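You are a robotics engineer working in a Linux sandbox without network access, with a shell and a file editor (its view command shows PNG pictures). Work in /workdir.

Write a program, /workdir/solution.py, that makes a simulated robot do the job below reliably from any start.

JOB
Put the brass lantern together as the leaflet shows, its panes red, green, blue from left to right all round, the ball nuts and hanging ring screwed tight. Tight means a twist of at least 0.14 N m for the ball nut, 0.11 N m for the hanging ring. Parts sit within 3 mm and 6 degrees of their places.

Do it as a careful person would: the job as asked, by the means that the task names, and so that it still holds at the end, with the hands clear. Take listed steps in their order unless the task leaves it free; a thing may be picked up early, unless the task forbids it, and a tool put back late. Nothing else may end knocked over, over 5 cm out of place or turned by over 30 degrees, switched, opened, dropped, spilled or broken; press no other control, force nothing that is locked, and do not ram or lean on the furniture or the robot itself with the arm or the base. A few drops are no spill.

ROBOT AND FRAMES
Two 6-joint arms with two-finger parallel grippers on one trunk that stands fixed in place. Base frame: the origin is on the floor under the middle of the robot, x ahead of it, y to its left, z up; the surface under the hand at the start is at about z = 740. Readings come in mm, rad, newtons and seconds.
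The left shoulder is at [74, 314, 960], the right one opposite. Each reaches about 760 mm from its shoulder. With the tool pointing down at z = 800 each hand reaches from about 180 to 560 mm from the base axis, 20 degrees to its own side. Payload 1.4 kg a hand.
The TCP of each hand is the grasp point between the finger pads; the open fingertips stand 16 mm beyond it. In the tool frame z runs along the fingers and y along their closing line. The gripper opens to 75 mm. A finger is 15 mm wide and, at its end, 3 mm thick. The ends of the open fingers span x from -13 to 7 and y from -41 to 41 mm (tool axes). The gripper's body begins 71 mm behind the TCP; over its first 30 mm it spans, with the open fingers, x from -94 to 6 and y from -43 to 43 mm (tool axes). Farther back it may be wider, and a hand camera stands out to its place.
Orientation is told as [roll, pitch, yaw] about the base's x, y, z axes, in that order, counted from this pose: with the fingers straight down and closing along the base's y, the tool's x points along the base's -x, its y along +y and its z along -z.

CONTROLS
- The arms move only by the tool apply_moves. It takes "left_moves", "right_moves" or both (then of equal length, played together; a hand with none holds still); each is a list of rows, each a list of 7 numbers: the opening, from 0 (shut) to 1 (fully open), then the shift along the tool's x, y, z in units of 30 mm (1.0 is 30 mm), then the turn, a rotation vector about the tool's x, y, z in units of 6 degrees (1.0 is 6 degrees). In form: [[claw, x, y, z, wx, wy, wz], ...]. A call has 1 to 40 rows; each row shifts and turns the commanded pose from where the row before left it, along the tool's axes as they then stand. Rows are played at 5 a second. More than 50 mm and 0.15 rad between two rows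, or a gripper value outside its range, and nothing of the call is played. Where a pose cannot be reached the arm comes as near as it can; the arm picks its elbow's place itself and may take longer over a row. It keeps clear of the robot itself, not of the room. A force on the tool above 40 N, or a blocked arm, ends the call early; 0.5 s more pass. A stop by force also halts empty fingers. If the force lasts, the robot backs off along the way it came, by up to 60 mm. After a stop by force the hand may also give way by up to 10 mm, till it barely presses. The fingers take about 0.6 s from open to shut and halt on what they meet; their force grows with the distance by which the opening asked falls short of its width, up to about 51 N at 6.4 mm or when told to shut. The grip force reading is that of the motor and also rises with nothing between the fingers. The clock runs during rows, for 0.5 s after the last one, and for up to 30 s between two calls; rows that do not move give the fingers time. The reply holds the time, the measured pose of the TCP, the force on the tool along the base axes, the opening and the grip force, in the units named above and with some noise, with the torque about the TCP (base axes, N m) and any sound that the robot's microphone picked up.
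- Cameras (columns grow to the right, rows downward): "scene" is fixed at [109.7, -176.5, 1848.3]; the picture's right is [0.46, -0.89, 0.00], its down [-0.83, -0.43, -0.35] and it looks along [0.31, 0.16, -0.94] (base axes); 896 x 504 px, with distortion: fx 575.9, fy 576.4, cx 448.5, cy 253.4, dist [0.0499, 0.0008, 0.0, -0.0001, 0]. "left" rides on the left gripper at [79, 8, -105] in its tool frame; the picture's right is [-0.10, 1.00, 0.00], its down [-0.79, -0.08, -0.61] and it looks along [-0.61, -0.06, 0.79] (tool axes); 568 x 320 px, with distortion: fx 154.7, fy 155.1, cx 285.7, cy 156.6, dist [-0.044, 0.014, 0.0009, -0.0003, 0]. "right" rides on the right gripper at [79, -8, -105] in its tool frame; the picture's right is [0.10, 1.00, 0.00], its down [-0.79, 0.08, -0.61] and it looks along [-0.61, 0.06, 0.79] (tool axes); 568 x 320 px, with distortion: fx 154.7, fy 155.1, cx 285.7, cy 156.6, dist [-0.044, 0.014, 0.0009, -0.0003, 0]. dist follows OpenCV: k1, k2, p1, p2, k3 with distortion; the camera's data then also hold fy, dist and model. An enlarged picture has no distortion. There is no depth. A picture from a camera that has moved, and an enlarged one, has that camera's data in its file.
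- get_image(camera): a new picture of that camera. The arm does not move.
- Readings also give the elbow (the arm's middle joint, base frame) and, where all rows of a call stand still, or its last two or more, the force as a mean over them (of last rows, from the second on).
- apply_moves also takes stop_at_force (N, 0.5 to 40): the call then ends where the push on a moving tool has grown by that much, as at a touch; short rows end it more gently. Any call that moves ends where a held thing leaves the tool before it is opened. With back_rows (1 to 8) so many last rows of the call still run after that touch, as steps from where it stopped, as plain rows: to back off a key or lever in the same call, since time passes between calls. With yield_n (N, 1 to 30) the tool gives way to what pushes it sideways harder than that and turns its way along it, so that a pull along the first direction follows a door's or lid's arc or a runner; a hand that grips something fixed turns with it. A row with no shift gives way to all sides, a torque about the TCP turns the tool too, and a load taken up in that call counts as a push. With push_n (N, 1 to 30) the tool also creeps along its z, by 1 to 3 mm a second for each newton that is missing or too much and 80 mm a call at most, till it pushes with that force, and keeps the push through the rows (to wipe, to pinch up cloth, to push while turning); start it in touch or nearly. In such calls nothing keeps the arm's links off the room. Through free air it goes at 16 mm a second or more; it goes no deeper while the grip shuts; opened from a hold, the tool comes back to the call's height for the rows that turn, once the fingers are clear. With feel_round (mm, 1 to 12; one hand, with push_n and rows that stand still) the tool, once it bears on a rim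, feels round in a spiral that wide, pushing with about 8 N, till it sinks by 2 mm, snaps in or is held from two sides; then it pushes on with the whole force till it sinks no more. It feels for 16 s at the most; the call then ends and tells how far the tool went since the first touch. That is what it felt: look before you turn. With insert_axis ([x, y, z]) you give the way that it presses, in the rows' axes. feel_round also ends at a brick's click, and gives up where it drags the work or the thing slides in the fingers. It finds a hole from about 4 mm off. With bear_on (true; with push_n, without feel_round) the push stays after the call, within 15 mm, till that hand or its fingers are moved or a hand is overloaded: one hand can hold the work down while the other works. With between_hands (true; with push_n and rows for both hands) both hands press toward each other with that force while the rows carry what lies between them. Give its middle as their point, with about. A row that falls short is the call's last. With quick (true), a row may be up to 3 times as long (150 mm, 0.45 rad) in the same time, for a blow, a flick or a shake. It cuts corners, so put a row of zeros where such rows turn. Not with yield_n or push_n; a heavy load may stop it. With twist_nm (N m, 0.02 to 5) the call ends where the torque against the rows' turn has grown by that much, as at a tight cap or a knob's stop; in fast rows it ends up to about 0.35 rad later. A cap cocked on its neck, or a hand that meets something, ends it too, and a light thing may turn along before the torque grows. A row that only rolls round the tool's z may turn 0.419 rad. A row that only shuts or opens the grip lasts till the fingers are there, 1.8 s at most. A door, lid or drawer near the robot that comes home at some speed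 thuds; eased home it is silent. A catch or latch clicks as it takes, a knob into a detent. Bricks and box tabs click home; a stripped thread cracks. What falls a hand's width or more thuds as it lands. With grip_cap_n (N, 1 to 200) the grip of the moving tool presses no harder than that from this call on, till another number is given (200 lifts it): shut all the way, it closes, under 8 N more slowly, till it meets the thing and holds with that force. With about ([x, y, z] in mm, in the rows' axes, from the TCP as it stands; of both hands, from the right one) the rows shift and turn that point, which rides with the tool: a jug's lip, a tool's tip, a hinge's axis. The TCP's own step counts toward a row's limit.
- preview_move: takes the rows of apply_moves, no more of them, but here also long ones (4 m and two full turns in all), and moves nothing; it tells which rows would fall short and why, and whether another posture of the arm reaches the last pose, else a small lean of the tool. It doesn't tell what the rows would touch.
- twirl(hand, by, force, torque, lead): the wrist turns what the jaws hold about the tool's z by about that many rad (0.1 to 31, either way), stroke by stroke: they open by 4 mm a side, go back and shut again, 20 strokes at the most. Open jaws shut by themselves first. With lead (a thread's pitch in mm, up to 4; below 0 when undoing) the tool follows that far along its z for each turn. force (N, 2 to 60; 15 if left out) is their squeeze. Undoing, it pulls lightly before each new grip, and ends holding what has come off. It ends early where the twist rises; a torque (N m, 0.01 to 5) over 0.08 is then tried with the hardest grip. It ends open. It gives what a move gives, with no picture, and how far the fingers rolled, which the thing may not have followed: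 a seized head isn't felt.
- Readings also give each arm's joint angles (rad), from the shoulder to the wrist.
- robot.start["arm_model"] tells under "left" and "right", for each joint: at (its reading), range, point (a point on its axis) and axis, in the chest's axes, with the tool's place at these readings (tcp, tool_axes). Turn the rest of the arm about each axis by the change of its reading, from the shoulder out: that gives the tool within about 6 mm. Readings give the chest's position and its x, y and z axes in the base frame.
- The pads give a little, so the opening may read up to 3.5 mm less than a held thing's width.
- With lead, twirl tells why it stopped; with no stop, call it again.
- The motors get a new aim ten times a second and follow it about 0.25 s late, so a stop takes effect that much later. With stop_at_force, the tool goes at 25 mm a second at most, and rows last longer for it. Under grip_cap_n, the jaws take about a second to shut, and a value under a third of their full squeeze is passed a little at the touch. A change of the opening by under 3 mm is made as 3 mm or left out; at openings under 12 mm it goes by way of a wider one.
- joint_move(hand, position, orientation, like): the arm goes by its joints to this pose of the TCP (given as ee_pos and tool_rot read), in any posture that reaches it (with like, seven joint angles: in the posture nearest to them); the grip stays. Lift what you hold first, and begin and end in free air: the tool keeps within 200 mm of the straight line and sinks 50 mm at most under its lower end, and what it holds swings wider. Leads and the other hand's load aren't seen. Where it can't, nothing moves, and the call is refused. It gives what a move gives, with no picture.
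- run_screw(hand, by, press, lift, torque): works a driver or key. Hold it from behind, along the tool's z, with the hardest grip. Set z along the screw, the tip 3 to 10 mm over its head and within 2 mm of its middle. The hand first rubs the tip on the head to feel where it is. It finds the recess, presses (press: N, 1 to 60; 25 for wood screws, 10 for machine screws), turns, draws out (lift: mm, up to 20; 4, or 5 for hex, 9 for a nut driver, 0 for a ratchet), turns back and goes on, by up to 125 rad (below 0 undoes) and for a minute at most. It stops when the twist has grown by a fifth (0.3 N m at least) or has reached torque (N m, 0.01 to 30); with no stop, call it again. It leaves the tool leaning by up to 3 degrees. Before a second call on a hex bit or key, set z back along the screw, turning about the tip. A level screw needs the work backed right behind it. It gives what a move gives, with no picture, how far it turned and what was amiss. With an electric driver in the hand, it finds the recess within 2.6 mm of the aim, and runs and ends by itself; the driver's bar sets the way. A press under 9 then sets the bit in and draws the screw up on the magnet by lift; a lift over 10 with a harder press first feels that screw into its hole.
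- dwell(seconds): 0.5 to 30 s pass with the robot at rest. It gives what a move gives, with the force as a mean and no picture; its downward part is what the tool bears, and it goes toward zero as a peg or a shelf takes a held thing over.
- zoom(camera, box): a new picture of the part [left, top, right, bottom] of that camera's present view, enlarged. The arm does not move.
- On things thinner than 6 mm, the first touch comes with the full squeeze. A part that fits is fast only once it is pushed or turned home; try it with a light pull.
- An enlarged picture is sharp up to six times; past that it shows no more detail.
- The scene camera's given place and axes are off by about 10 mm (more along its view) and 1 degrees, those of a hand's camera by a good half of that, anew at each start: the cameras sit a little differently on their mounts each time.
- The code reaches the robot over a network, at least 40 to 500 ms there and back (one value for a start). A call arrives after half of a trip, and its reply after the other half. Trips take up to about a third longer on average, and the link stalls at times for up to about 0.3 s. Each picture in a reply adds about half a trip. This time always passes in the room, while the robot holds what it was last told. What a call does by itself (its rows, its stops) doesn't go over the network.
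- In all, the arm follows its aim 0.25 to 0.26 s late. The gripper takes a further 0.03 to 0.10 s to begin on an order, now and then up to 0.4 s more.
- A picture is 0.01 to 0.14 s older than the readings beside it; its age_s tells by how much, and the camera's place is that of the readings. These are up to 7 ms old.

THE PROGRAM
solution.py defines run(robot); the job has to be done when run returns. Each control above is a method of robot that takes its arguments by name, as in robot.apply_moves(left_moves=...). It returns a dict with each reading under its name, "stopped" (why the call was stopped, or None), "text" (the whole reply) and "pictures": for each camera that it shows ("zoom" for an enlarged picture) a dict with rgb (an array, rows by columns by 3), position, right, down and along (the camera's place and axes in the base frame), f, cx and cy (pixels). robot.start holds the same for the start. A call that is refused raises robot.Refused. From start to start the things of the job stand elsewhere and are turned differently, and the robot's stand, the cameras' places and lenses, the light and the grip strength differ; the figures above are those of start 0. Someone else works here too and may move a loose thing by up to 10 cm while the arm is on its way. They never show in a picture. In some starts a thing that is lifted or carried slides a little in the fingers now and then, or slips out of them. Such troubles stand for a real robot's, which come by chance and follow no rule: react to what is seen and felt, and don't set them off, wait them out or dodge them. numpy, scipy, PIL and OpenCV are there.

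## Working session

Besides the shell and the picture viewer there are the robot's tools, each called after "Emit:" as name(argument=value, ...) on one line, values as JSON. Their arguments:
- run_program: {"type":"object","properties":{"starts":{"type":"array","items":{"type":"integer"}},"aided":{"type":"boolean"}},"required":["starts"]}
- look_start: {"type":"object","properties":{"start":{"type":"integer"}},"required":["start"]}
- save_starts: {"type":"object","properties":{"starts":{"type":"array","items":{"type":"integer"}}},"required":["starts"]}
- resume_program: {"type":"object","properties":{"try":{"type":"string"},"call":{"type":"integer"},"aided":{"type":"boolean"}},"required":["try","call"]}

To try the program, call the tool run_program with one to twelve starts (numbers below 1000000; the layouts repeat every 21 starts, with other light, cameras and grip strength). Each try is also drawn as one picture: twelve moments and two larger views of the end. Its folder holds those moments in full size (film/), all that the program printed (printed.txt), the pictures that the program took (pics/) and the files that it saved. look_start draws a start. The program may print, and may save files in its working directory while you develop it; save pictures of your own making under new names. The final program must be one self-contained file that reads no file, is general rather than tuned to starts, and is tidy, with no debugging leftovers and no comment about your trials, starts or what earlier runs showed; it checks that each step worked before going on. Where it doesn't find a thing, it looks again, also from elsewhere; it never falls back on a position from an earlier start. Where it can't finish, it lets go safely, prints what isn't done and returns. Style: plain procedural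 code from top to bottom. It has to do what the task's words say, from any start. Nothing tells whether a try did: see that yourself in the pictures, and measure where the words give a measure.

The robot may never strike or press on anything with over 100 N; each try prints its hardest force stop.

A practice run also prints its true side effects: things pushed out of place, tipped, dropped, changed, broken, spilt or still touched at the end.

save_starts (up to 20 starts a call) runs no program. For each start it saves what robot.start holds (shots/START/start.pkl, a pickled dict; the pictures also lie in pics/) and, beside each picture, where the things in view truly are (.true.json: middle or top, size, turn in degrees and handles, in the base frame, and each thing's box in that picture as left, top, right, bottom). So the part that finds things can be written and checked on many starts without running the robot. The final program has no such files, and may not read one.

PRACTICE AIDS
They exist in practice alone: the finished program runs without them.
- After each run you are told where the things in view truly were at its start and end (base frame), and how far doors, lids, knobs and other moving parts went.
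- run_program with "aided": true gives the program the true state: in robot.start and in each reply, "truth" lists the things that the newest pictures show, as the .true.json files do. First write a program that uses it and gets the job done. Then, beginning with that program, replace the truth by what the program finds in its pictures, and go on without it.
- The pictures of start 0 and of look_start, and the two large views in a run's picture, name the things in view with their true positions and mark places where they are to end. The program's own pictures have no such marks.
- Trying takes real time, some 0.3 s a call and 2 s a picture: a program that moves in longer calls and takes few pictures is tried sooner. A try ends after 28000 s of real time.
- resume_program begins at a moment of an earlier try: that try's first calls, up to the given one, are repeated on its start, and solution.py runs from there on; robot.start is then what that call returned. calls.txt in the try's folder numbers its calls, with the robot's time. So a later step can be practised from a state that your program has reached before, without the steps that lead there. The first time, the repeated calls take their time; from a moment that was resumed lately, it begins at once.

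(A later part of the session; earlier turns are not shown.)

Emit:
run_program(starts=[20,46,48,50,51,73,53,55,57,58,59,60])

```text
start 20: the program ran to its end; ended at 1593 s after 850 calls; force stops 0; side effects: none; picture: runs/019_start20/film.png
truly, at the start (base frame, mm): lantern frame middle [530.0, -20.0, 818.0], turned -90.0 degrees; lantern pane middle [455.0, 310.0, 803.0], turned -90.0 degrees; lantern pane middle [455.0, 225.0, 803.0], turned -90.0 degrees; lantern pane middle [535.0, 310.0, 803.0], turned -90.0 degrees; lantern pane middle [455.0, 140.0, 803.0], turned -90.0 degrees; lantern pane middle [535.0, 225.0, 803.0], turned -90.0 degrees; lantern pane middle [535.0, 140.0, 803.0], turned -90.0 degrees; candle cup middle [452.0, -170.0, 760.0], turned -90.0 degrees; lantern candle middle [568.0, -166.0, 780.0], turned 156.0 degrees; crown plate middle [495.0, -438.0, 760.0], turned -90.0 degrees; lantern dome middle [495.0, -277.0, 795.0], turned -60.0 degrees; ball nut middle [431.0, 379.0, 759.0], turned -68.0 degrees; ball nut middle [450.0, 435.0, 762.0], turned -90.0 degrees; ball nut middle [633.0, 347.0, 750.0], turned 173.0 degrees; hanging ring middle [530.0, 407.0, 756.0], turned -102.0 degrees; lantern parts board middle [495.0, -330.0, 748.0], turned -90.0 degrees
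truly, at the end (base frame, mm): lantern frame middle [289.0, 103.0, 818.0], turned -92.0 degrees; lantern pane middle [319.0, 150.0, 823.0], turned -32.0 degrees; lantern pane middle [315.0, 54.0, 823.0], turned -152.0 degrees; lantern pane middle [234.0, 105.0, 823.0], turned -93.0 degrees; lantern pane middle [260.0, 57.0, 823.0], turned -32.0 degrees; lantern pane middle [264.0, 152.0, 823.0], turned 28.0 degrees; candle cup middle [289.0, 103.0, 780.0], turned 2.0 degrees; lantern candle middle [289.0, 102.0, 804.0], turned -150.0 degrees; crown plate middle [289.0, 104.0, 884.0], turned 28.0 degrees; lantern dome middle [289.0, 104.0, 928.0], turned 25.0 degrees; ball nut middle [345.0, 133.0, 902.0], turned -112.0 degrees; ball nut middle [235.0, 137.0, 902.0], turned -96.0 degrees; ball nut middle [287.0, 40.0, 902.0], turned -105.0 degrees; hanging ring middle [289.0, 104.0, 993.0], turned -153.0 degrees; lantern parts board middle [495.0, -330.0, 748.0], turned -90.0 degrees; pane rack board middle [495.0, 280.0, 754.0], turned -90.0 degrees
truly, parts that move: water pump slides from 0 (shut) to 24 (open) mm: -0 at the start, -0 to -0 on the way, -0 at the end
4/50/48 
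[848 1585s r2025 c94] SEATED ring
The lantern is put together.
[850 1593s r2034 c95] end
                                                                                                                                                                                                                                                                                                                                                                                                                                                                                                                                                                                                                                                                                                                                                                                                                                                                                                                                                                                                                                                                                                                                                                                                                                                                                                                                                                                                                                                                                                                                                                                                                                                                                                                                                                                                                                                                                                                                                                                                                                                                                                                                                                                                                                                                                                                                                                                                       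                                                                                         .

start 46: the program ran to its end; ended at 1861 s after 1163 calls; force stops 1, the hardest at 40 N; side effects: none; picture: runs/019_start46/film.png
truly, at the start (base frame, mm): lantern frame middle [530.0, -20.0, 818.0], turned -90.0 degrees; lantern pane middle [455.0, 310.0, 803.0], turned -90.0 degrees; lantern pane middle [455.0, 225.0, 803.0], turned -90.0 degrees; lantern pane middle [535.0, 310.0, 803.0], turned -90.0 degrees; lantern pane middle [455.0, 140.0, 803.0], turned -90.0 degrees; lantern pane middle [535.0, 225.0, 803.0], turned -90.0 degrees; lantern pane middle [535.0, 140.0, 803.0], turned -90.0 degrees; candle cup middle [436.0, -176.0, 760.0], turned -4.0 degrees; lantern candle middle [533.0, -172.0, 780.0], turned -88.0 degrees; crown plate middle [500.0, -441.0, 760.0], turned -88.0 degrees; lantern dome middle [494.0, -280.0, 795.0], turned -58.0 degrees; ball nut middle [480.0, 385.0, 759.0], turned -174.0 degrees; ball nut middle [410.0, 414.0, 754.0], turned -153.0 degrees; ball nut middle [581.0, 360.0, 754.0], turned 5.0 degrees; hanging ring middle [509.0, 435.0, 756.0], turned -9.0 degrees; lantern parts board middle [496.0, -333.0, 748.0], turned -88.0 degrees
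truly, at the end (base frame, mm): lantern frame middle [289.0, 103.0, 818.0], turned -91.0 degrees; lantern pane middle [318.0, 150.0, 823.0], turned -31.0 degrees; lantern pane middle [316.0, 54.0, 823.0], turned -151.0 degrees; lantern pane middle [234.0, 104.0, 823.0], turned -91.0 degrees; lantern pane middle [261.0, 56.0, 823.0], turned -30.0 degrees; lantern pane middle [263.0, 151.0, 823.0], turned 28.0 degrees; candle cup middle [290.0, 103.0, 780.0], turned 88.0 degrees; lantern candle middle [290.0, 103.0, 804.0], turned -133.0 degrees; crown plate middle [289.0, 103.0, 884.0], turned 29.0 degrees; lantern dome middle [289.0, 103.0, 928.0], turned 87.0 degrees; ball nut middle [235.0, 135.0, 902.0], turned -84.0 degrees; ball nut middle [345.0, 134.0, 902.0], turned -104.0 degrees; ball nut middle [288.0, 39.0, 902.0], turned -114.0 degrees; hanging ring middle [289.0, 103.0, 993.0], turned -152.0 degrees; lantern parts board middle [496.0, -333.0, 748.0], turned -88.0 degrees; pane rack board middle [493.0, 279.0, 754.0], turned -90.0 degrees
truly, parts that move: water pump slides from 0 (shut) to 24 (open) mm: -0 at the start, -0 to -0 on the way, -0 at the end
/59 
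[1161 1853s r2469 c126] SEATED ring
The lantern is put together.
[1163 1861s r2475 c127] end
                                                                                                                                                                                                                                                                                                                                                                                                                                                                                                                                                                                                                                                                                                                                                                                                                                                                                                                                                                                                                                                                                                                                                                                                                                                                                                                                                                                                                                                                                                                                                                                                                                                                                                                                                                                                                                                                                                                                                                                                                                                                                                                                                                                                                                                                                                                                                                                                   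                                                                                             .

start 48: the program ran to its end; ended at 1787 s after 974 calls; force stops 0; side effects: none; picture: runs/019_start48/film.png
truly, at the start (base frame, mm): lantern frame middle [530.0, -20.0, 818.0], turned -90.0 degrees; lantern pane middle [455.0, 310.0, 803.0], turned -90.0 degrees; lantern pane middle [455.0, 225.0, 803.0], turned -90.0 degrees; lantern pane middle [535.0, 310.0, 803.0], turned -90.0 degrees; lantern pane middle [455.0, 140.0, 803.0], turned -90.0 degrees; lantern pane middle [535.0, 225.0, 803.0], turned -90.0 degrees; lantern pane middle [535.0, 140.0, 803.0], turned -90.0 degrees; candle cup middle [422.0, -145.0, 760.0], turned 116.0 degrees; lantern candle middle [538.0, -170.0, 780.0], turned -90.0 degrees; crown plate middle [495.0, -438.0, 760.0], turned -90.0 degrees; lantern dome middle [448.0, -275.0, 795.0], turned -150.0 degrees; ball nut middle [450.0, 380.0, 762.0], turned -90.0 degrees; ball nut middle [421.0, 423.0, 759.0], turned -46.0 degrees; ball nut middle [612.0, 329.0, 751.0], turned 141.0 degrees; hanging ring middle [547.0, 454.0, 756.0], turned 84.0 degrees; lantern parts board middle [495.0, -330.0, 748.0], turned -90.0 degrees
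truly, at the end (base frame, mm): lantern frame middle [284.0, 105.0, 818.0], turned -93.0 degrees; lantern pane middle [314.0, 152.0, 823.0], turned -32.0 degrees; lantern pane middle [309.0, 56.0, 823.0], turned -153.0 degrees; lantern pane middle [229.0, 108.0, 823.0], turned -92.0 degrees; lantern pane middle [254.0, 59.0, 823.0], turned -32.0 degrees; lantern pane middle [259.0, 155.0, 823.0], turned 27.0 degrees; candle cup middle [284.0, 105.0, 780.0], turned -154.0 degrees; lantern candle middle [284.0, 105.0, 804.0], turned 24.0 degrees; crown plate middle [284.0, 105.0, 884.0], turned 27.0 degrees; lantern dome middle [284.0, 105.0, 928.0], turned -35.0 degrees; ball nut middle [230.0, 140.0, 902.0], turned -108.0 degrees; ball nut middle [340.0, 134.0, 902.0], turned -150.0 degrees; ball nut middle [281.0, 42.0, 902.0], turned 56.0 degrees; hanging ring middle [284.0, 105.0, 993.0], turned -147.0 degrees; lantern parts board middle [495.0, -330.0, 748.0], turned -90.0 degrees; pane rack board middle [495.0, 280.0, 754.0], turned -90.0 degrees
truly, parts that move: water pump slides from 0 (shut) to 24 (open) mm: -0 at the start, -0 to -0 on the way, -0 at the end
49/46 
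[972 1778s r2466 c100] SEATED ring
The lantern is put together.
[974 1787s r2473 c101] end
                                                                                                                                                                                                                                                                                                                                                                                                                                                                                                                                                                                                                                                                                                                                                                                                                                                                                                                                                                                                                                                                                                                                                                                                                                                                                                                                                                                                                                                                                                                                                                                                                                                                                                                                                                                                                                                                                                                                                                                                                                                                                                                                                                                                                                                                                                                                                                                                     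                                                                                           .

start 50: the program ran to its end; ended at 1737 s after 1071 calls; force stops 1, the hardest at 50 N; side effects: none; picture: runs/019_start50/film.png
truly, at the start (base frame, mm): lantern frame middle [530.0, 30.0, 818.0], turned -90.0 degrees; lantern pane middle [455.0, 360.0, 803.0], turned -90.0 degrees; lantern pane middle [455.0, 275.0, 803.0], turned -90.0 degrees; lantern pane middle [535.0, 360.0, 803.0], turned -90.0 degrees; lantern pane middle [455.0, 190.0, 803.0], turned -90.0 degrees; lantern pane middle [535.0, 275.0, 803.0], turned -90.0 degrees; lantern pane middle [535.0, 190.0, 803.0], turned -90.0 degrees; candle cup middle [464.0, -126.0, 760.0], turned -89.0 degrees; lantern candle middle [550.0, -125.0, 780.0], turned -89.0 degrees; crown plate middle [512.0, -393.0, 760.0], turned -89.0 degrees; lantern dome middle [509.0, -233.0, 795.0], turned -59.0 degrees; ball nut middle [450.0, 430.0, 762.0], turned -90.0 degrees; ball nut middle [443.0, 475.0, 759.0], turned -69.0 degrees; ball nut middle [565.0, 425.0, 759.0], turned -103.0 degrees; hanging ring middle [529.0, 515.0, 752.0], turned 178.0 degrees; lantern parts board middle [510.0, -286.0, 748.0], turned -89.0 degrees
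truly, at the end (base frame, mm): lantern frame middle [295.0, 104.0, 818.0], turned -93.0 degrees; lantern pane middle [350.0, 101.0, 823.0], turned -92.0 degrees; lantern pane middle [320.0, 54.0, 823.0], turned -153.0 degrees; lantern pane middle [240.0, 106.0, 823.0], turned 88.0 degrees; lantern pane middle [265.0, 57.0, 823.0], turned -32.0 degrees; candle cup middle [295.0, 103.0, 780.0], turned 7.0 degrees; lantern candle middle [295.0, 104.0, 804.0], turned -33.0 degrees; crown plate middle [295.0, 104.0, 884.0], turned 27.0 degrees; lantern dome middle [295.0, 104.0, 928.0], turned -35.0 degrees; ball nut middle [351.0, 133.0, 902.0], turned -66.0 degrees; ball nut middle [241.0, 138.0, 902.0], turned -101.0 degrees; ball nut middle [292.0, 40.0, 902.0], turned -126.0 degrees; hanging ring middle [295.0, 104.0, 993.0], turned -156.0 degrees; pane rack board middle [496.0, 340.0, 754.0], turned -91.0 degrees; lantern parts board middle [510.0, -285.0, 748.0], turned -89.0 degrees
/55 
[1069 1729s r2395 c113] SEATED ring
The lantern is put together.
[1071 1737s r2403 c114] end
                                                                                                                                                                                                                                                                                                                                                                                                                                                                                                                                                                                                                                                                                                                                                                                                                                                                                                                                                                                                                                                                                                                                                                                                                                                                                                                                                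                                                                                                                                                                                                                                                                                                                                                                                                                                                                                                                                                                                                                                                                                                                                                                                                                                                                                                                                                                                                                                                                                                                                                .

start 51: the program ran to its end; ended at 1910 s after 1086 calls; force stops 0; side effects: none; picture: runs/019_start51/film.png
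truly, at the start (base frame, mm): lantern frame middle [530.0, 30.0, 818.0], turned -90.0 degrees; lantern pane middle [455.0, 360.0, 803.0], turned -90.0 degrees; lantern pane middle [455.0, 275.0, 803.0], turned -90.0 degrees; lantern pane middle [535.0, 360.0, 803.0], turned -90.0 degrees; lantern pane middle [455.0, 190.0, 803.0], turned -90.0 degrees; lantern pane middle [535.0, 275.0, 803.0], turned -90.0 degrees; lantern pane middle [535.0, 190.0, 803.0], turned -90.0 degrees; candle cup middle [425.0, -112.0, 760.0], turned -23.0 degrees; lantern candle middle [531.0, -116.0, 780.0], turned -90.0 degrees; crown plate middle [487.0, -383.0, 760.0], turned -90.0 degrees; lantern dome middle [470.0, -216.0, 795.0], turned -172.0 degrees; ball nut middle [404.0, 385.0, 750.0], turned 30.0 degrees; ball nut middle [473.0, 497.0, 759.0], turned -90.0 degrees; ball nut middle [590.0, 397.0, 751.0], turned -1.0 degrees; hanging ring middle [552.0, 485.0, 756.0], turned 26.0 degrees; lantern parts board middle [488.0, -275.0, 748.0], turned -90.0 degrees
truly, at the end (base frame, mm): lantern frame middle [289.0, 93.0, 818.0], turned -105.0 degrees; lantern pane middle [343.0, 79.0, 823.0], turned -105.0 degrees; lantern pane middle [329.0, 132.0, 823.0], turned -45.0 degrees; lantern pane middle [303.0, 40.0, 823.0], turned -165.0 degrees; lantern pane middle [236.0, 108.0, 823.0], turned 75.0 degrees; lantern pane middle [250.0, 55.0, 823.0], turned -44.0 degrees; lantern pane middle [275.0, 147.0, 823.0], turned 14.0 degrees; candle cup middle [289.0, 94.0, 780.0], turned 55.0 degrees; lantern candle middle [290.0, 93.0, 804.0], turned -42.0 degrees; crown plate middle [290.0, 94.0, 884.0], turned -105.0 degrees; lantern dome middle [290.0, 94.0, 928.0], turned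 -108.0 degrees; ball nut middle [351.0, 109.0, 902.0], turned -90.0 degrees; ball nut middle [245.0, 139.0, 902.0], turned -92.0 degrees; ball nut middle [272.0, 32.0, 902.0], turned -147.0 degrees; hanging ring middle [290.0, 94.0, 993.0], turned -149.0 degrees; pane rack board middle [495.0, 330.0, 754.0], turned -90.0 degrees
/46 
[1084 1901s r2541 c112] SEATED ring
The lantern is put together.
[1086 1910s r2547 c113] end
                                                                                                                                                                                                                                                                                                                                                                                                                                                                                                                                                                                                                                                                                                                                                                                                                                                                                                                                                                                                                                                                                                                                                                                                                                                                                                                                                                                                                                                                                                                                                                                                                                                                                                                                                                                                                                                                                                                                                                                                                                                  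                                                                                                                                                                                                                                                                                                                                                                                                                                              .

start 73: the program ran to its end; ended at 1753 s after 920 calls; force stops 1, the hardest at 40 N; side effects: none; picture: runs/019_start73/film.png
truly, at the start (base frame, mm): lantern frame middle [519.0, -67.0, 818.0], turned -21.0 degrees; lantern pane middle [505.0, 260.0, 803.0], turned -90.0 degrees; lantern pane middle [505.0, 175.0, 803.0], turned -90.0 degrees; lantern pane middle [585.0, 260.0, 803.0], turned -90.0 degrees; lantern pane middle [505.0, 90.0, 803.0], turned -90.0 degrees; lantern pane middle [585.0, 175.0, 803.0], turned -90.0 degrees; lantern pane middle [585.0, 90.0, 803.0], turned -90.0 degrees; candle cup middle [492.0, -230.0, 760.0], turned -89.0 degrees; lantern candle middle [604.0, -334.0, 780.0], turned 122.0 degrees; crown plate middle [537.0, -497.0, 760.0], turned -90.0 degrees; lantern dome middle [493.0, -316.0, 795.0], turned -175.0 degrees; ball nut middle [487.0, 342.0, 759.0], turned 17.0 degrees; ball nut middle [500.0, 385.0, 762.0], turned -90.0 degrees; ball nut middle [575.0, 330.0, 762.0], turned -90.0 degrees; hanging ring middle [554.0, 366.0, 756.0], turned 17.0 degrees; lantern parts board middle [536.0, -390.0, 748.0], turned -89.0 degrees
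truly, at the end (base frame, mm): lantern frame middle [300.0, 100.0, 818.0], turned -17.0 degrees; lantern pane middle [337.0, 59.0, 823.0], turned -138.0 degrees; lantern pane middle [284.0, 48.0, 823.0], turned 163.0 degrees; lantern pane middle [262.0, 141.0, 823.0], turned 43.0 degrees; lantern pane middle [246.0, 88.0, 823.0], turned 103.0 degrees; candle cup middle [299.0, 99.0, 780.0], turned -30.0 degrees; lantern candle middle [299.0, 100.0, 804.0], turned 137.0 degrees; crown plate middle [300.0, 100.0, 884.0], turned -17.0 degrees; lantern dome middle [300.0, 100.0, 928.0], turned -80.0 degrees; ball nut middle [286.0, 162.0, 902.0], turned -88.0 degrees; ball nut middle [253.0, 57.0, 902.0], turned -126.0 degrees; ball nut middle [361.0, 81.0, 902.0], turned -84.0 degrees; hanging ring middle [300.0, 100.0, 993.0], turned -154.0 degrees; lantern parts board middle [536.0, -390.0, 748.0], turned -89.0 degrees; pane rack board middle [552.0, 230.0, 754.0], turned -88.0 degrees
truly, parts that move: water pump slides from 0 (shut) to 24 (open) mm: -0 at the start, -0 to -0 on the way, -0 at the end
56/50 
[918 1745s r2278 c108] SEATED ring
The lantern is put together.
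[920 1753s r2286 c109] end
                                                                                                                                                                                                                                                                                                                                                                                                                                                                                                                                                                                                                                                                                                                                                                                                                                                                                                                                                                                                                                                                                                                                                                                                                                                                                                                                                                                                                                                                                                                                                                                                                                                                                                                                                                                                                                                                                                                                                                                                                                                                                                                                                                                                                                                                                                                                                                                                                                                                     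                           .

start 53: the program ran to its end; ended at 1870 s after 962 calls; force stops 0; side effects: none; picture: runs/019_start53/film.png
truly, at the start (base frame, mm): lantern frame middle [530.0, -70.0, 818.0], turned -90.0 degrees; lantern pane middle [455.0, 260.0, 803.0], turned -90.0 degrees; lantern pane middle [455.0, 175.0, 803.0], turned -90.0 degrees; lantern pane middle [535.0, 260.0, 803.0], turned -90.0 degrees; lantern pane middle [455.0, 90.0, 803.0], turned -90.0 degrees; lantern pane middle [535.0, 175.0, 803.0], turned -90.0 degrees; lantern pane middle [535.0, 90.0, 803.0], turned -90.0 degrees; candle cup middle [433.0, -197.0, 760.0], turned 140.0 degrees; lantern candle middle [552.0, -217.0, 780.0], turned -89.0 degrees; crown plate middle [513.0, -485.0, 760.0], turned -89.0 degrees; lantern dome middle [511.0, -325.0, 795.0], turned -59.0 degrees; ball nut middle [371.0, 369.0, 750.0], turned -66.0 degrees; ball nut middle [457.0, 424.0, 751.0], turned 96.0 degrees; ball nut middle [535.0, 356.0, 759.0], turned -106.0 degrees; hanging ring middle [548.0, 415.0, 751.0], turned 61.0 degrees; pane rack board middle [495.0, 230.0, 754.0], turned -90.0 degrees
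truly, at the end (base frame, mm): lantern frame middle [283.0, 100.0, 818.0], turned -102.0 degrees; lantern pane middle [337.0, 90.0, 823.0], turned -101.0 degrees; lantern pane middle [320.0, 141.0, 823.0], turned -41.0 degrees; lantern pane middle [300.0, 49.0, 823.0], turned 19.0 degrees; lantern pane middle [229.0, 111.0, 823.0], turned -102.0 degrees; lantern pane middle [246.0, 60.0, 823.0], turned -41.0 degrees; lantern pane middle [265.0, 153.0, 823.0], turned 19.0 degrees; candle cup middle [283.0, 101.0, 780.0], turned -138.0 degrees; lantern candle middle [283.0, 102.0, 804.0], turned -122.0 degrees; crown plate middle [283.0, 101.0, 884.0], turned 18.0 degrees; lantern dome middle [283.0, 101.0, 928.0], turned -44.0 degrees; ball nut middle [343.0, 120.0, 902.0], turned 31.0 degrees; ball nut middle [235.0, 142.0, 902.0], turned -112.0 degrees; ball nut middle [270.0, 38.0, 902.0], turned -103.0 degrees; hanging ring middle [283.0, 101.0, 993.0], turned 21.0 degrees; lantern parts board middle [511.0, -378.0, 748.0], turned -89.0 degrees
truly, parts that move: water pump slides from 0 (shut) to 24 (open) mm: -0 at the start, -0 to -0 on the way, -0 at the end
54/52 
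[960 1860s r2359 c111] SEATED ring
The lantern is put together.
[962 1870s r2366 c112] end
                                                                                                                                                                                                                                                                                                                                                                                                                                                                                                                                                                                                                                                                                                                                                                                                                                                                                                                                                                                                                                                                                                                                                                                                                                                                                                                                                                                                                                                                                                                                                                                                                                                                                                                                                                                                                                                                                                                                                                                                                                                                                                                                                                                                                                                                                                                                                                                                     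                                                                                           .

start 55: the program ran to its end; ended at 1741 s after 919 calls; force stops 0; side effects: none; picture: runs/019_start55/film.png
truly, at the start (base frame, mm): lantern frame middle [525.0, 14.0, 818.0], turned 92.0 degrees; lantern pane middle [455.0, 360.0, 803.0], turned -90.0 degrees; lantern pane middle [455.0, 275.0, 803.0], turned -90.0 degrees; lantern pane middle [535.0, 360.0, 803.0], turned -90.0 degrees; lantern pane middle [455.0, 190.0, 803.0], turned -90.0 degrees; lantern pane middle [535.0, 275.0, 803.0], turned -90.0 degrees; lantern pane middle [535.0, 190.0, 803.0], turned -90.0 degrees; candle cup middle [442.0, -130.0, 760.0], turned -87.0 degrees; lantern candle middle [528.0, -126.0, 780.0], turned -87.0 degrees; crown plate middle [498.0, -395.0, 760.0], turned -87.0 degrees; lantern dome middle [490.0, -235.0, 795.0], turned -57.0 degrees; ball nut middle [472.0, 433.0, 759.0], turned -105.0 degrees; ball nut middle [463.0, 496.0, 759.0], turned -45.0 degrees; ball nut middle [525.0, 430.0, 762.0], turned -90.0 degrees; hanging ring middle [565.0, 481.0, 755.0], turned 144.0 degrees; lantern parts board middle [493.0, -288.0, 748.0], turned -87.0 degrees
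truly, at the end (base frame, mm): lantern frame middle [291.0, 102.0, 818.0], turned 90.0 degrees; lantern pane middle [318.0, 55.0, 823.0], turned 30.0 degrees; lantern pane middle [264.0, 55.0, 823.0], turned 151.0 degrees; lantern pane middle [264.0, 150.0, 823.0], turned 30.0 degrees; lantern pane middle [236.0, 102.0, 823.0], turned -90.0 degrees; candle cup middle [290.0, 103.0, 780.0], turned 69.0 degrees; lantern candle middle [291.0, 103.0, 804.0], turned -86.0 degrees; crown plate middle [291.0, 103.0, 884.0], turned 90.0 degrees; lantern dome middle [291.0, 103.0, 928.0], turned 28.0 degrees; ball nut middle [290.0, 166.0, 902.0], turned -113.0 degrees; ball nut middle [236.0, 70.0, 902.0], turned -170.0 degrees; ball nut middle [346.0, 71.0, 902.0], turned -150.0 degrees; hanging ring middle [291.0, 103.0, 993.0], turned -152.0 degrees; pane rack board middle [495.0, 330.0, 754.0], turned -90.0 degrees; lantern parts board middle [493.0, -287.0, 748.0], turned -87.0 degrees
46/50 
[917 1732s r2321 c100] SEATED ring
The lantern is put together.
[919 1740s r2328 c101] end
                                                                                                                                                                                                                                                                                                                                                                                                                                                                                                                                                                                                                                                                                                                                                                                                                                                                                                                                                                                                                                                                                                                                                                                                                                                                                                                                                   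                                                                                                                                                                                                                                                                                                                                                                                                                                                                                                                                                                                                                                                                                                                                                                                                                                                                                                                                                                                                                                                                                                                                             .

start 57: the program ran to its end; ended at 1512 s after 936 calls; force stops 0; side effects: none; picture: runs/019_start57/film.png
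truly, at the start (base frame, mm): lantern frame middle [530.0, -70.0, 818.0], turned -90.0 degrees; lantern pane middle [455.0, 260.0, 803.0], turned -90.0 degrees; lantern pane middle [455.0, 175.0, 803.0], turned -90.0 degrees; lantern pane middle [535.0, 260.0, 803.0], turned -90.0 degrees; lantern pane middle [455.0, 90.0, 803.0], turned -90.0 degrees; lantern pane middle [535.0, 175.0, 803.0], turned -90.0 degrees; lantern pane middle [535.0, 90.0, 803.0], turned -90.0 degrees; candle cup middle [427.0, -192.0, 760.0], turned 68.0 degrees; lantern candle middle [538.0, -220.0, 780.0], turned -90.0 degrees; crown plate middle [495.0, -488.0, 760.0], turned -90.0 degrees; lantern dome middle [495.0, -327.0, 795.0], turned -60.0 degrees; ball nut middle [450.0, 330.0, 762.0], turned -90.0 degrees; ball nut middle [450.0, 385.0, 762.0], turned -90.0 degrees; ball nut middle [546.0, 320.0, 759.0], turned 155.0 degrees; hanging ring middle [534.0, 410.0, 752.0], turned -172.0 degrees; lantern parts board middle [495.0, -380.0, 748.0], turned -90.0 degrees
truly, at the end (base frame, mm): lantern frame middle [281.0, 104.0, 818.0], turned -97.0 degrees; lantern pane middle [335.0, 98.0, 823.0], turned -97.0 degrees; lantern pane middle [314.0, 148.0, 823.0], turned -37.0 degrees; lantern pane middle [302.0, 54.0, 823.0], turned 24.0 degrees; lantern pane middle [227.0, 112.0, 823.0], turned -97.0 degrees; lantern pane middle [248.0, 61.0, 823.0], turned -37.0 degrees; lantern pane middle [259.0, 155.0, 823.0], turned 23.0 degrees; candle cup middle [282.0, 105.0, 780.0], turned 160.0 degrees; lantern candle middle [282.0, 106.0, 804.0], turned 43.0 degrees; crown plate middle [281.0, 104.0, 884.0], turned 23.0 degrees; lantern dome middle [281.0, 105.0, 928.0], turned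 81.0 degrees; ball nut middle [340.0, 129.0, 902.0], turned -100.0 degrees; ball nut middle [230.0, 143.0, 902.0], turned -94.0 degrees; ball nut middle [273.0, 41.0, 902.0], turned -106.0 degrees; hanging ring middle [281.0, 105.0, 993.0], turned 21.0 degrees; lantern parts board middle [495.0, -380.0, 748.0], turned -90.0 degrees
truly, parts that move: water pump slides from 0 (shut) to 24 (open) mm: -0 at the start, -0 to -0 on the way, -0 at the end
49/46 
[934 1504s r2035 c105] SEATED ring
The lantern is put together.
[936 1512s r2042 c106] end
                                                                                                                                                                                                                                                                                                                                                                                                                                                                                                                                                                                                                                                                                                                                                                                                                                                                                                                                                                                                                                                                                                                                                                                                                                                                                                                                                                                                                                                                                                                                                                                                                                                                                                                                                                                                                                                                                                                  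                                                                                                                                                                                                                                                                                                                                                                                                                                                                                                                                                                              .

start 58: the program ran to its end; ended at 1678 s after 916 calls; force stops 0; side effects: none; picture: runs/019_start58/film.png
truly, at the start (base frame, mm): lantern frame middle [530.0, -20.0, 818.0], turned -90.0 degrees; lantern pane middle [455.0, 310.0, 803.0], turned -90.0 degrees; lantern pane middle [455.0, 225.0, 803.0], turned -90.0 degrees; lantern pane middle [535.0, 310.0, 803.0], turned -90.0 degrees; lantern pane middle [455.0, 140.0, 803.0], turned -90.0 degrees; lantern pane middle [535.0, 225.0, 803.0], turned -90.0 degrees; lantern pane middle [535.0, 140.0, 803.0], turned -90.0 degrees; candle cup middle [467.0, -174.0, 760.0], turned -93.0 degrees; lantern candle middle [538.0, -170.0, 780.0], turned -90.0 degrees; crown plate middle [495.0, -438.0, 760.0], turned -90.0 degrees; lantern dome middle [519.0, -281.0, 795.0], turned -48.0 degrees; ball nut middle [471.0, 389.0, 759.0], turned -171.0 degrees; ball nut middle [466.0, 457.0, 759.0], turned -18.0 degrees; ball nut middle [525.0, 380.0, 762.0], turned -90.0 degrees; hanging ring middle [563.0, 420.0, 754.0], turned -78.0 degrees; lantern parts board middle [495.0, -330.0, 748.0], turned -90.0 degrees
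truly, at the end (base frame, mm): lantern frame middle [286.0, 100.0, 818.0], turned -87.0 degrees; lantern pane middle [311.0, 149.0, 823.0], turned -26.0 degrees; lantern pane middle [316.0, 54.0, 823.0], turned 33.0 degrees; lantern pane middle [232.0, 97.0, 823.0], turned -87.0 degrees; lantern pane middle [261.0, 51.0, 823.0], turned -26.0 degrees; lantern pane middle [257.0, 146.0, 823.0], turned 33.0 degrees; candle cup middle [287.0, 100.0, 780.0], turned 3.0 degrees; lantern candle middle [286.0, 99.0, 804.0], turned -99.0 degrees; crown plate middle [286.0, 100.0, 884.0], turned -87.0 degrees; lantern dome middle [286.0, 100.0, 928.0], turned -29.0 degrees; ball nut middle [339.0, 134.0, 902.0], turned -143.0 degrees; ball nut middle [229.0, 128.0, 902.0], turned -122.0 degrees; ball nut middle [289.0, 36.0, 902.0], turned 89.0 degrees; hanging ring middle [286.0, 100.0, 993.0], turned 16.0 degrees; lantern parts board middle [494.0, -331.0, 748.0], turned -90.0 degrees; pane rack board middle [495.0, 280.0, 754.0], turned -90.0 degrees
truly, parts that move: water pump slides from 0 (shut) to 24 (open) mm: -0 at the start, -0 to -0 on the way, -0 at the end
8 WIDE
[914 1670s r2292 c107] SEATED ring
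The lantern is put together.
[916 1678s r2301 c108] end
                                                                                                                                                                                                                                                                                                                                                                                                                                                                                                                                                                                                                                                                                                                                                                                                                                                                                                                                                                                                                                                                                                                                                                                                                                                                                                                                                                                                                                                                                                                                                                                                                                                                                                                                                                                                                                                                                                                                                                                                                                                                                                                                                                                                                                                                                                                                                                                                                                        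                                                        .

start 59: the program ran to its end; ended at 1627 s after 989 calls; force stops 2, the hardest at 55 N; side effects: none; picture: runs/019_start59/film.png
truly, at the start (base frame, mm): lantern frame middle [530.0, -20.0, 818.0], turned -90.0 degrees; lantern pane middle [455.0, 310.0, 803.0], turned -90.0 degrees; lantern pane middle [455.0, 225.0, 803.0], turned -90.0 degrees; lantern pane middle [535.0, 310.0, 803.0], turned -90.0 degrees; lantern pane middle [455.0, 140.0, 803.0], turned -90.0 degrees; lantern pane middle [535.0, 225.0, 803.0], turned -90.0 degrees; lantern pane middle [535.0, 140.0, 803.0], turned -90.0 degrees; candle cup middle [436.0, -152.0, 760.0], turned 70.0 degrees; lantern candle middle [549.0, -166.0, 780.0], turned -90.0 degrees; crown plate middle [505.0, -434.0, 760.0], turned -90.0 degrees; lantern dome middle [505.0, -273.0, 795.0], turned -60.0 degrees; ball nut middle [450.0, 380.0, 762.0], turned -90.0 degrees; ball nut middle [499.0, 393.0, 759.0], turned -128.0 degrees; ball nut middle [558.0, 371.0, 759.0], turned 149.0 degrees; hanging ring middle [546.0, 470.0, 749.0], turned 91.0 degrees; lantern parts board middle [505.0, -326.0, 748.0], turned -90.0 degrees
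truly, at the end (base frame, mm): lantern frame middle [279.0, 102.0, 818.0], turned -87.0 degrees; lantern pane middle [334.0, 106.0, 823.0], turned -86.0 degrees; lantern pane middle [309.0, 56.0, 823.0], turned -146.0 degrees; lantern pane middle [225.0, 99.0, 823.0], turned -86.0 degrees; lantern pane middle [255.0, 54.0, 823.0], turned -27.0 degrees; candle cup middle [279.0, 103.0, 780.0], turned 163.0 degrees; lantern candle middle [280.0, 103.0, 804.0], turned -22.0 degrees; crown plate middle [279.0, 103.0, 884.0], turned 33.0 degrees; lantern dome middle [279.0, 103.0, 928.0], turned -89.0 degrees; ball nut middle [333.0, 137.0, 902.0], turned -103.0 degrees; ball nut middle [223.0, 131.0, 902.0], turned -139.0 degrees; ball nut middle [283.0, 39.0, 902.0], turned -124.0 degrees; hanging ring middle [279.0, 103.0, 993.0], turned -164.0 degrees; lantern parts board middle [505.0, -326.0, 748.0], turned -90.0 degrees; pane rack board middle [495.0, 279.0, 754.0], turned -90.0 degrees
truly, parts that move: water pump slides from 0 (shut) to 24 (open) mm: -0 at the start, -0 to -0 on the way, -0 at the end
44/47 
[987 1619s r2150 c112] SEATED ring
The lantern is put together.
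[989 1628s r2157 c113] end
                                                                                                                                                                                                                                                                                                                                                                                                                                                                                                                                                                                                                                                                                                                                                                                                                                                                                                                                                                                                                                                                                                                                                                                                                                                                                                                                                                                                                                                                                                                                                                                                                                                                                                                                                                                                                                                                                                                                                                                                                                                                                                                                                                                                                                                                                                                                                                                                                                                                     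                           .

start 60: the program ran to its end; ended at 1582 s after 929 calls; force stops 0; side effects: none; picture: runs/019_start60/film.png
truly, at the start (base frame, mm): lantern frame middle [530.0, 30.0, 818.0], turned -90.0 degrees; lantern pane middle [455.0, 360.0, 803.0], turned -90.0 degrees; lantern pane middle [455.0, 275.0, 803.0], turned -90.0 degrees; lantern pane middle [535.0, 360.0, 803.0], turned -90.0 degrees; lantern pane middle [455.0, 190.0, 803.0], turned -90.0 degrees; lantern pane middle [535.0, 275.0, 803.0], turned -90.0 degrees; lantern pane middle [535.0, 190.0, 803.0], turned -90.0 degrees; candle cup middle [439.0, -107.0, 760.0], turned 156.0 degrees; lantern candle middle [538.0, -120.0, 780.0], turned -90.0 degrees; crown plate middle [495.0, -388.0, 760.0], turned -90.0 degrees; lantern dome middle [495.0, -227.0, 795.0], turned -60.0 degrees; ball nut middle [450.0, 430.0, 762.0], turned -90.0 degrees; ball nut middle [412.0, 486.0, 754.0], turned -165.0 degrees; ball nut middle [525.0, 430.0, 762.0], turned -90.0 degrees; hanging ring middle [541.0, 466.0, 756.0], turned -5.0 degrees; lantern parts board middle [495.0, -280.0, 748.0], turned -90.0 degrees
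truly, at the end (base frame, mm): lantern frame middle [276.0, 103.0, 818.0], turned -82.0 degrees; lantern pane middle [330.0, 112.0, 823.0], turned -81.0 degrees; lantern pane middle [310.0, 60.0, 823.0], turned -142.0 degrees; lantern pane middle [221.0, 95.0, 823.0], turned 99.0 degrees; lantern pane middle [256.0, 52.0, 823.0], turned -21.0 degrees; candle cup middle [275.0, 103.0, 780.0], turned -97.0 degrees; lantern candle middle [276.0, 103.0, 804.0], turned -23.0 degrees; crown plate middle [276.0, 104.0, 884.0], turned 39.0 degrees; lantern dome middle [276.0, 104.0, 928.0], turned -24.0 degrees; ball nut middle [217.0, 127.0, 902.0], turned -99.0 degrees; ball nut middle [326.0, 143.0, 902.0], turned -108.0 degrees; ball nut middle [285.0, 40.0, 902.0], turned -169.0 degrees; hanging ring middle [276.0, 104.0, 993.0], turned -158.0 degrees; pane rack board middle [497.0, 332.0, 754.0], turned -91.0 degrees; lantern parts board middle [495.0, -280.0, 748.0], turned -90.0 degrees
54/55 
[927 1574s r2193 c101] SEATED ring
The lantern is put together.
[929 1582s r2201 c102] end
                                                                                                                                                                                                                                                                                                                                                                                                                                                                                                                                                                                                                                                                                                                                                                                                                                                                                                                                                                                                                                                                                                                                                                                                                                                                                                                                               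                                                                                                                                                                                                                                                                                                                                                                                                                                                                                                                                                                                                                                                                                                                                                                                                                                                                                                                                                                                                                                                                                                                                                 .
```

```bash
cd /workdir; ls; ls dev dev/src; wc -l dev/src/*; cat dev/odd.sh; grep UNDO runs/019_start{46,48,50,51}/printed.txt
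```

```text
__pycache__
dev
pics
runs
shots
solution.py
start0
dev:
__pycache__
base0.py
dog.py
e1.py
e10.py
e11.py
e12.py
e2.py
e3.py
e4.py
e5.py
e6.py
e7.py
e8.py
e9.py
ed.py
eng0.py
fit2.pkl
k0.py
lib.py
log.py
mk.sh
mock.py
odd.sh
sfit.py
shift_to_edges.txt
src
src_014
src_015
src_016
src_017
t1.py
t10.py
t11.py
t12.py
t13.py
t14.py
t15.py
t16.py
t17.py
t18.py
t19.py
t2.py
t20.py
t21.py
t22.py
t23.py
t24.py
t25.py
t26.py
t27.py
t28.py
t29.py
t3.py
t30.py
t31.py
t32.py
t33.py
t34.py
t35.py
t36.py
t37.py
t38.py
t39.py
t4.py
t40.py
t5.py
t6.py
t7.py
t8.py
t9.py
tints.pkl
tools.py
v1.py

dev/src:
10_geometry.py
20_models.py
30_arm.py
40_plan.py
50_vision.py
60_find.py
70_grip.py
80_build.py
90_main.py
   92 dev/src/10_geometry.py
  142 dev/src/20_models.py
  159 dev/src/30_arm.py
  133 dev/src/40_plan.py
  288 dev/src/50_vision.py
  303 dev/src/60_find.py
  350 dev/src/70_grip.py
  198 dev/src/80_build.py
  130 dev/src/90_main.py
 1795 total
#!/bin/bash
# odd.sh RUN : the unusual lines of each try
for d in /workdir/runs/$1_start*; do echo "== $(basename $d)"; grep -n -i -E "fail|NOT SEATED|SEARCHED|   !|   ~|False|Stopped|error|Traceback" $d/printed.txt | grep -v "torque grew" | sed 's/; the commanded pose.*//; s/ r[0-9]* c[0-9]*\]/]/' | cut -c1-${2:-150}; done
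runs/019_start46/printed.txt:[573 921s r1226 c76] UNDO nut 4:-3 11:-12 25:-37 53:-32 73:-23 107:-20 137:-20 158:-18 189:-19 213:-13 236:-16 263:-19
runs/019_start46/printed.txt:[708 1133s r1497 c84] UNDO nut 1:-3 8:-17 22:-25 44:-31 74:-28 98:-26 126:-25 156:-18 177:-19 205:-19 233:-17 262:-10
runs/019_start46/printed.txt:[838 1346s r1793 c96] UNDO nut 5:-4 11:-11 22:-26 49:-28 78:-21 109:-9 136:-19 157:-18 186:-14 217:-11 238:-10 262:-9
runs/019_start46/printed.txt:[1151 1843s r2450 c126] UNDO ring 9:-7 27:-9 48:-8 67:-12 92:-18 111:-24 133:-21 163:-20 183:-22 214:-28 240:-21 262:-15
runs/019_start48/printed.txt:[516 980s r1312 c71] UNDO nut 5:-2 8:-19 20:-33 44:-28 70:-28 102:-24 127:-22 154:-23 183:-17 208:-18 235:-16 264:-17
runs/019_start48/printed.txt:[623 1161s r1554 c77] UNDO nut 5:-11 8:-28 32:-18 60:-20 88:-16 111:-19 134:-21 164:-17 189:-13 213:-12 247:-11 263:-6
runs/019_start48/printed.txt:[784 1444s r1960 c89] UNDO nut 3:-6 6:-15 15:-25 37:-31 62:-31 87:-27 123:-26 145:-24 171:-22 196:-27 223:-19 255:-15
runs/019_start48/printed.txt:[966 1770s r2452 c100] UNDO ring 6:-5 24:-7 42:-6 67:-11 95:-8 109:-18 130:-28 161:-25 182:-17 203:-23 234:-22 256:-16
runs/019_start50/printed.txt:[624 1010s r1379 c83] UNDO nut 2:-11 13:-28 34:-26 60:-27 92:-23 113:-17 144:-6 172:-10 200:-15 217:-14 247:-9 275:-11
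runs/019_start50/printed.txt:[743 1203s r1619 c90] UNDO nut 3:-19 18:-18 41:-24 70:-20 90:-20 115:-19 131:-32 164:-24 183:-21 210:-20 232:-20 261:-19
runs/019_start50/printed.txt:[873 1413s r1936 c100] UNDO nut 6:-9 9:-19 27:-28 48:-31 77:-30 107:-21 137:-18 163:-22 189:-17 217:-17 248:-8 266:-16
runs/019_start50/printed.txt:[1060 1720s r2377 c113] UNDO ring 12:-4 32:-5 49:-8 79:-11 99:-15 117:-19 140:-23 167:-20 185:-21 215:-22 236:-19 264:-19
runs/019_start51/printed.txt:[601 1067s r1375 c80] UNDO nut 4:-10 16:-17 39:-26 67:-25 91:-25 110:-21 137:-21 166:-16 198:-15 220:-12 245:-13 271:-14
runs/019_start51/printed.txt:[752 1333s r1698 c89] UNDO nut 8:-4 16:-9 37:-16 51:-17 79:-30 98:-26 128:-27 155:-21 177:-22 210:-19 231:-25 264:-8
runs/019_start51/printed.txt:[900 1599s r2121 c101] UNDO nut 5:-11 21:-17 39:-15 55:-35 83:-25 106:-27 134:-26 156:-21 188:-24 216:-25 240:-17 263:-17
runs/019_start51/printed.txt:[1077 1893s r2526 c112] UNDO ring 9:-4 28:-5 50:-1 75:-6 91:-13 114:-12 138:-25 158:-20 182:-21 208:-25 236:-20 260:-24
```

```bash
cd /workdir; cp -r dev/src dev/src_019; bash dev/odd.sh 019 | cut -c1-220 | head -200
```

```text
== 019_start20
== 019_start46
59:[277 491s] enter False 116.7(-0.5 0.6 F-0) 111.4(-1.5 1.1 F22) 111.3(-0.3 1.1 F22) 110.9(-1.4 1.6 F23) 110.5(-0.6 0.5 F19) 110.7(0.9 1.6 F20) 110.6
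65:[297 520s] enter False 116.0(0.3 1.1 F-2) 117.6(-0.2 0.3 F-1) 110.5(-5.6 -0.1 F20) 110.1(0.2 0.4 F20) 109.6(-1.5 0.5 F19) 109.7(-0.4 -0.7 F19) 110.
199:[935 1492s] screw False 4.5/0
201:[939 1494s] NOT SEATED ring
203:[939 1494s] failed: set_in left from install
204:[952 1521s] failed: take_viewpoint left from look_at
205:[952 1521s] failed: take_viewpoint left from look_at
206:[978 1567s] located ring 320.8 329.3 746.2 t104 off 336 57/56 SEARCHED
208:   ! apply_moves stopped in row 7 (left hand): the held thing left the tool
209:[988 1588s] failed: glide left from put_down
211:[1003 1618s] located ring 302.8 501.8 747.7 t103 off 48 59/58 SEARCHED
215:   ! apply_moves stopped in row 1 (left hand): the force on the tool passed its limit at 40 N (the readings are from after the stop)
216:[1033 1663s] GRASP FAILED l ring gap 54.4 57 nudge -3.0 -0.2 0.6 fit -0.5 -0.6 0.2 0.5 0.8 0.0 p38
== 019_start48
181:[854 1569s] GRASP FAILED l ring gap 53.9 58 nudge -1.7 -1.2 0.1 fit -0.2 -0.9 -0.2 0.3 0.0 0.2 p36
== 019_start50
55:[264 480s] enter False 116.5(-0.8 0.4 F-3) 110.5(0.7 1.1 F18) 110.3(1.1 1.0 F17) 110.4(0.2 1.1 F18) 110.5(0.4 0.6 F16) 110.3(1.4 1.7 F16) 110.5(-1.
58:[275 500s] enter False 116.6(-0.6 0.9 F-2) 116.8(-0.6 0.1 F-2) 110.4(0.1 -0.3 F19) 110.4(0.7 0.5 F20) 110.6(-0.4 0.4 F17) 110.4(0.5 -0.5 F20) 110.1
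61:[286 521s] enter False 115.0(0.5 0.5 F-2) 117.2(-0.7 0.4 F-2) 110.7(0.1 0.1 F18) 110.6(0.7 0.1 F18) 110.6(-0.5 1.1 F22) 110.7(-2.6 -0.1 F18) 110.7(
65:[300 543s] enter False 117.3(-0.1 0.7 F-2) 115.8(0.4 -0.5 F-1) 110.6(-0.5 -0.9 F17) 110.6(-1.7 -0.5 F16) 110.9(-1.8 0.5 F17) 110.8(-1.5 -1.2 F15) 1
66:[302 546s] failed: set_in left from install
72:[329 587s] enter False 116.5(0.3 -0.1 F-3) 116.0(0.2 0.2 F-1) 115.3(0.3 -1.0 F-2) 110.1(-0.5 -1.3 F15) 110.0(-1.7 -1.3 F16) 110.3(-2.0 -0.4 F15) 11
93:[414 705s] steer grip change -18.6 -16.0 7.5 -9.8 7.2 9.2 FAILED
100:[415 706s] failed: set_in left from install
205:   ! apply_moves stopped in row 38 (left hand): the held thing left the tool
206:[927 1503s] failed: travel left from put_down
208:[944 1530s] located ring 369.2 475.5 746.6 t104 off 62 59/62 SEARCHED
209:   ! apply_moves None ["left hand out of reach, approached as far as the arm can: row 1 (row 1: the arm can't take that pose from this posture; sh
210:[952 1545s] GRASP FAILED l ring gap 54.5 54 nudge -3.7 -0.3 2.2 fit 0.1 -0.0 -0.7 -0.6 1.2 0.7 p36
213:   ! apply_moves stopped in row 1 (left hand): the force on the tool passed its limit at 50 N (the readings are from after the stop)
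== 019_start51
2:   ! apply_moves stopped in row 5 (left hand): the held thing left the tool
85:[367 683s] enter False 116.7(1.0 -0.7 F2) 110.2(0.7 -1.2 F20) 110.1(0.1 -0.8 F21) 110.1(1.5 -1.4 F21) 110.1(0.6 -0.7 F21) 110.3(1.6 -2.1 F18) 110.2
90:[384 710s] enter False 116.9(2.0 -0.3 F-3) 115.3(0.7 -0.2 F2) 110.0(0.9 0.2 F21) 109.9(-0.0 -0.5 F22) 110.4(0.7 -1.0 F20) 110.2(0.1 -0.2 F19) 109.9
93:[395 733s] enter False 114.1(-0.0 -1.1 F-1) 116.9(0.3 -0.5 F-2) 110.6(0.2 -1.2 F18) 110.3(0.2 -0.9 F20) 110.5(1.0 -1.1 F20) 110.3(-0.1 -0.6 F22) 11
== 019_start53
== 019_start55
181:[817 1542s] GRASP FAILED l ring gap 53.9 52 nudge -1.9 -2.9 2.5 fit -0.4 -0.2 -1.9 -0.2 0.1 0.1 p47
== 019_start57
== 019_start58
142:   ! apply_moves stopped in row 5 (left hand): the held thing left the tool
143:[637 1158s] failed: travel left from bring_over
144:[637 1158s] failed: set_in left from install
145:[638 1161s] put down False [315.1 460.  741. ] tilt 0.0 yaw 0.0
146:[681 1232s] located nut 493.2 358.1 758.1 t111 off 205 61/65 SEARCHED
== 019_start59
148:   ! apply_moves stopped in row 1 (left hand): the force on the tool passed its limit at 53 N (the readings are from after the stop)
183:   ! apply_moves stopped in row 4 (left hand): the held thing left the tool
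184:[809 1313s] failed: glide left from lift
185:[814 1323s] failed: lift left from stand_up
186:[835 1357s] located ring 267.6 456.8 747.5 t104 off 43 54/61 SEARCHED
191:   ! apply_moves stopped in row 8 (left hand): the held thing left the tool
192:[866 1414s] failed: glide left from put_down
194:[881 1438s] located ring 318.9 536.5 746.6 t104 off 64 65/58 SEARCHED
195:   ! apply_moves stopped in row 1 (left hand): the held thing left the tool
196:[892 1455s] GRASP FAILED l ring gap 54.5 57 nudge -1.9 -3.3 -0.1 fit 0.7 1.5 -0.3 0.2 -0.6 -0.0 p37
199:   ! apply_moves stopped in row 1 (left hand): the force on the tool passed its limit at 55 N (the readings are from after the stop)
== 019_start60
16:[140 296s] enter False 11.6(-0.0 -0.1 F1) 4.2(-0.8 -1.0 F12) 4.3(-0.4 0.5 F10) 3.8(-1.9 -0.6 F10) 4.0(-0.6 -1.1 F8) 3.9(-1.0 -0.0 F9) 3.9(-1.9 -0.9
174:[792 1342s] GRASP FAILED l ring gap 54.4 60 nudge -1.8 -2.8 0.3 fit -0.2 -0.5 0.1 0.5 0.5 -0.1 p36
179:[825 1398s] GRASP FAILED l ring gap 53.8 62 nudge -1.5 -2.9 0.8 fit -0.7 -0.3 -0.2 0.3 1.2 -0.0 p33
== 019_start73
149:[668 1269s] located nut 525.2 294.8 763.7 t2 off 55 63/55 SEARCHED
183:   ! apply_moves stopped in row 1 (left hand): the force on the tool passed its limit at 40 N (the readings are from after the stop)
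184:[826 1560s] GRASP FAILED l ring gap 53.6 55 nudge -1.5 1.1 2.6 fit 0.1 0.1 -0.7 1.2 0.6 0.0 p47
```

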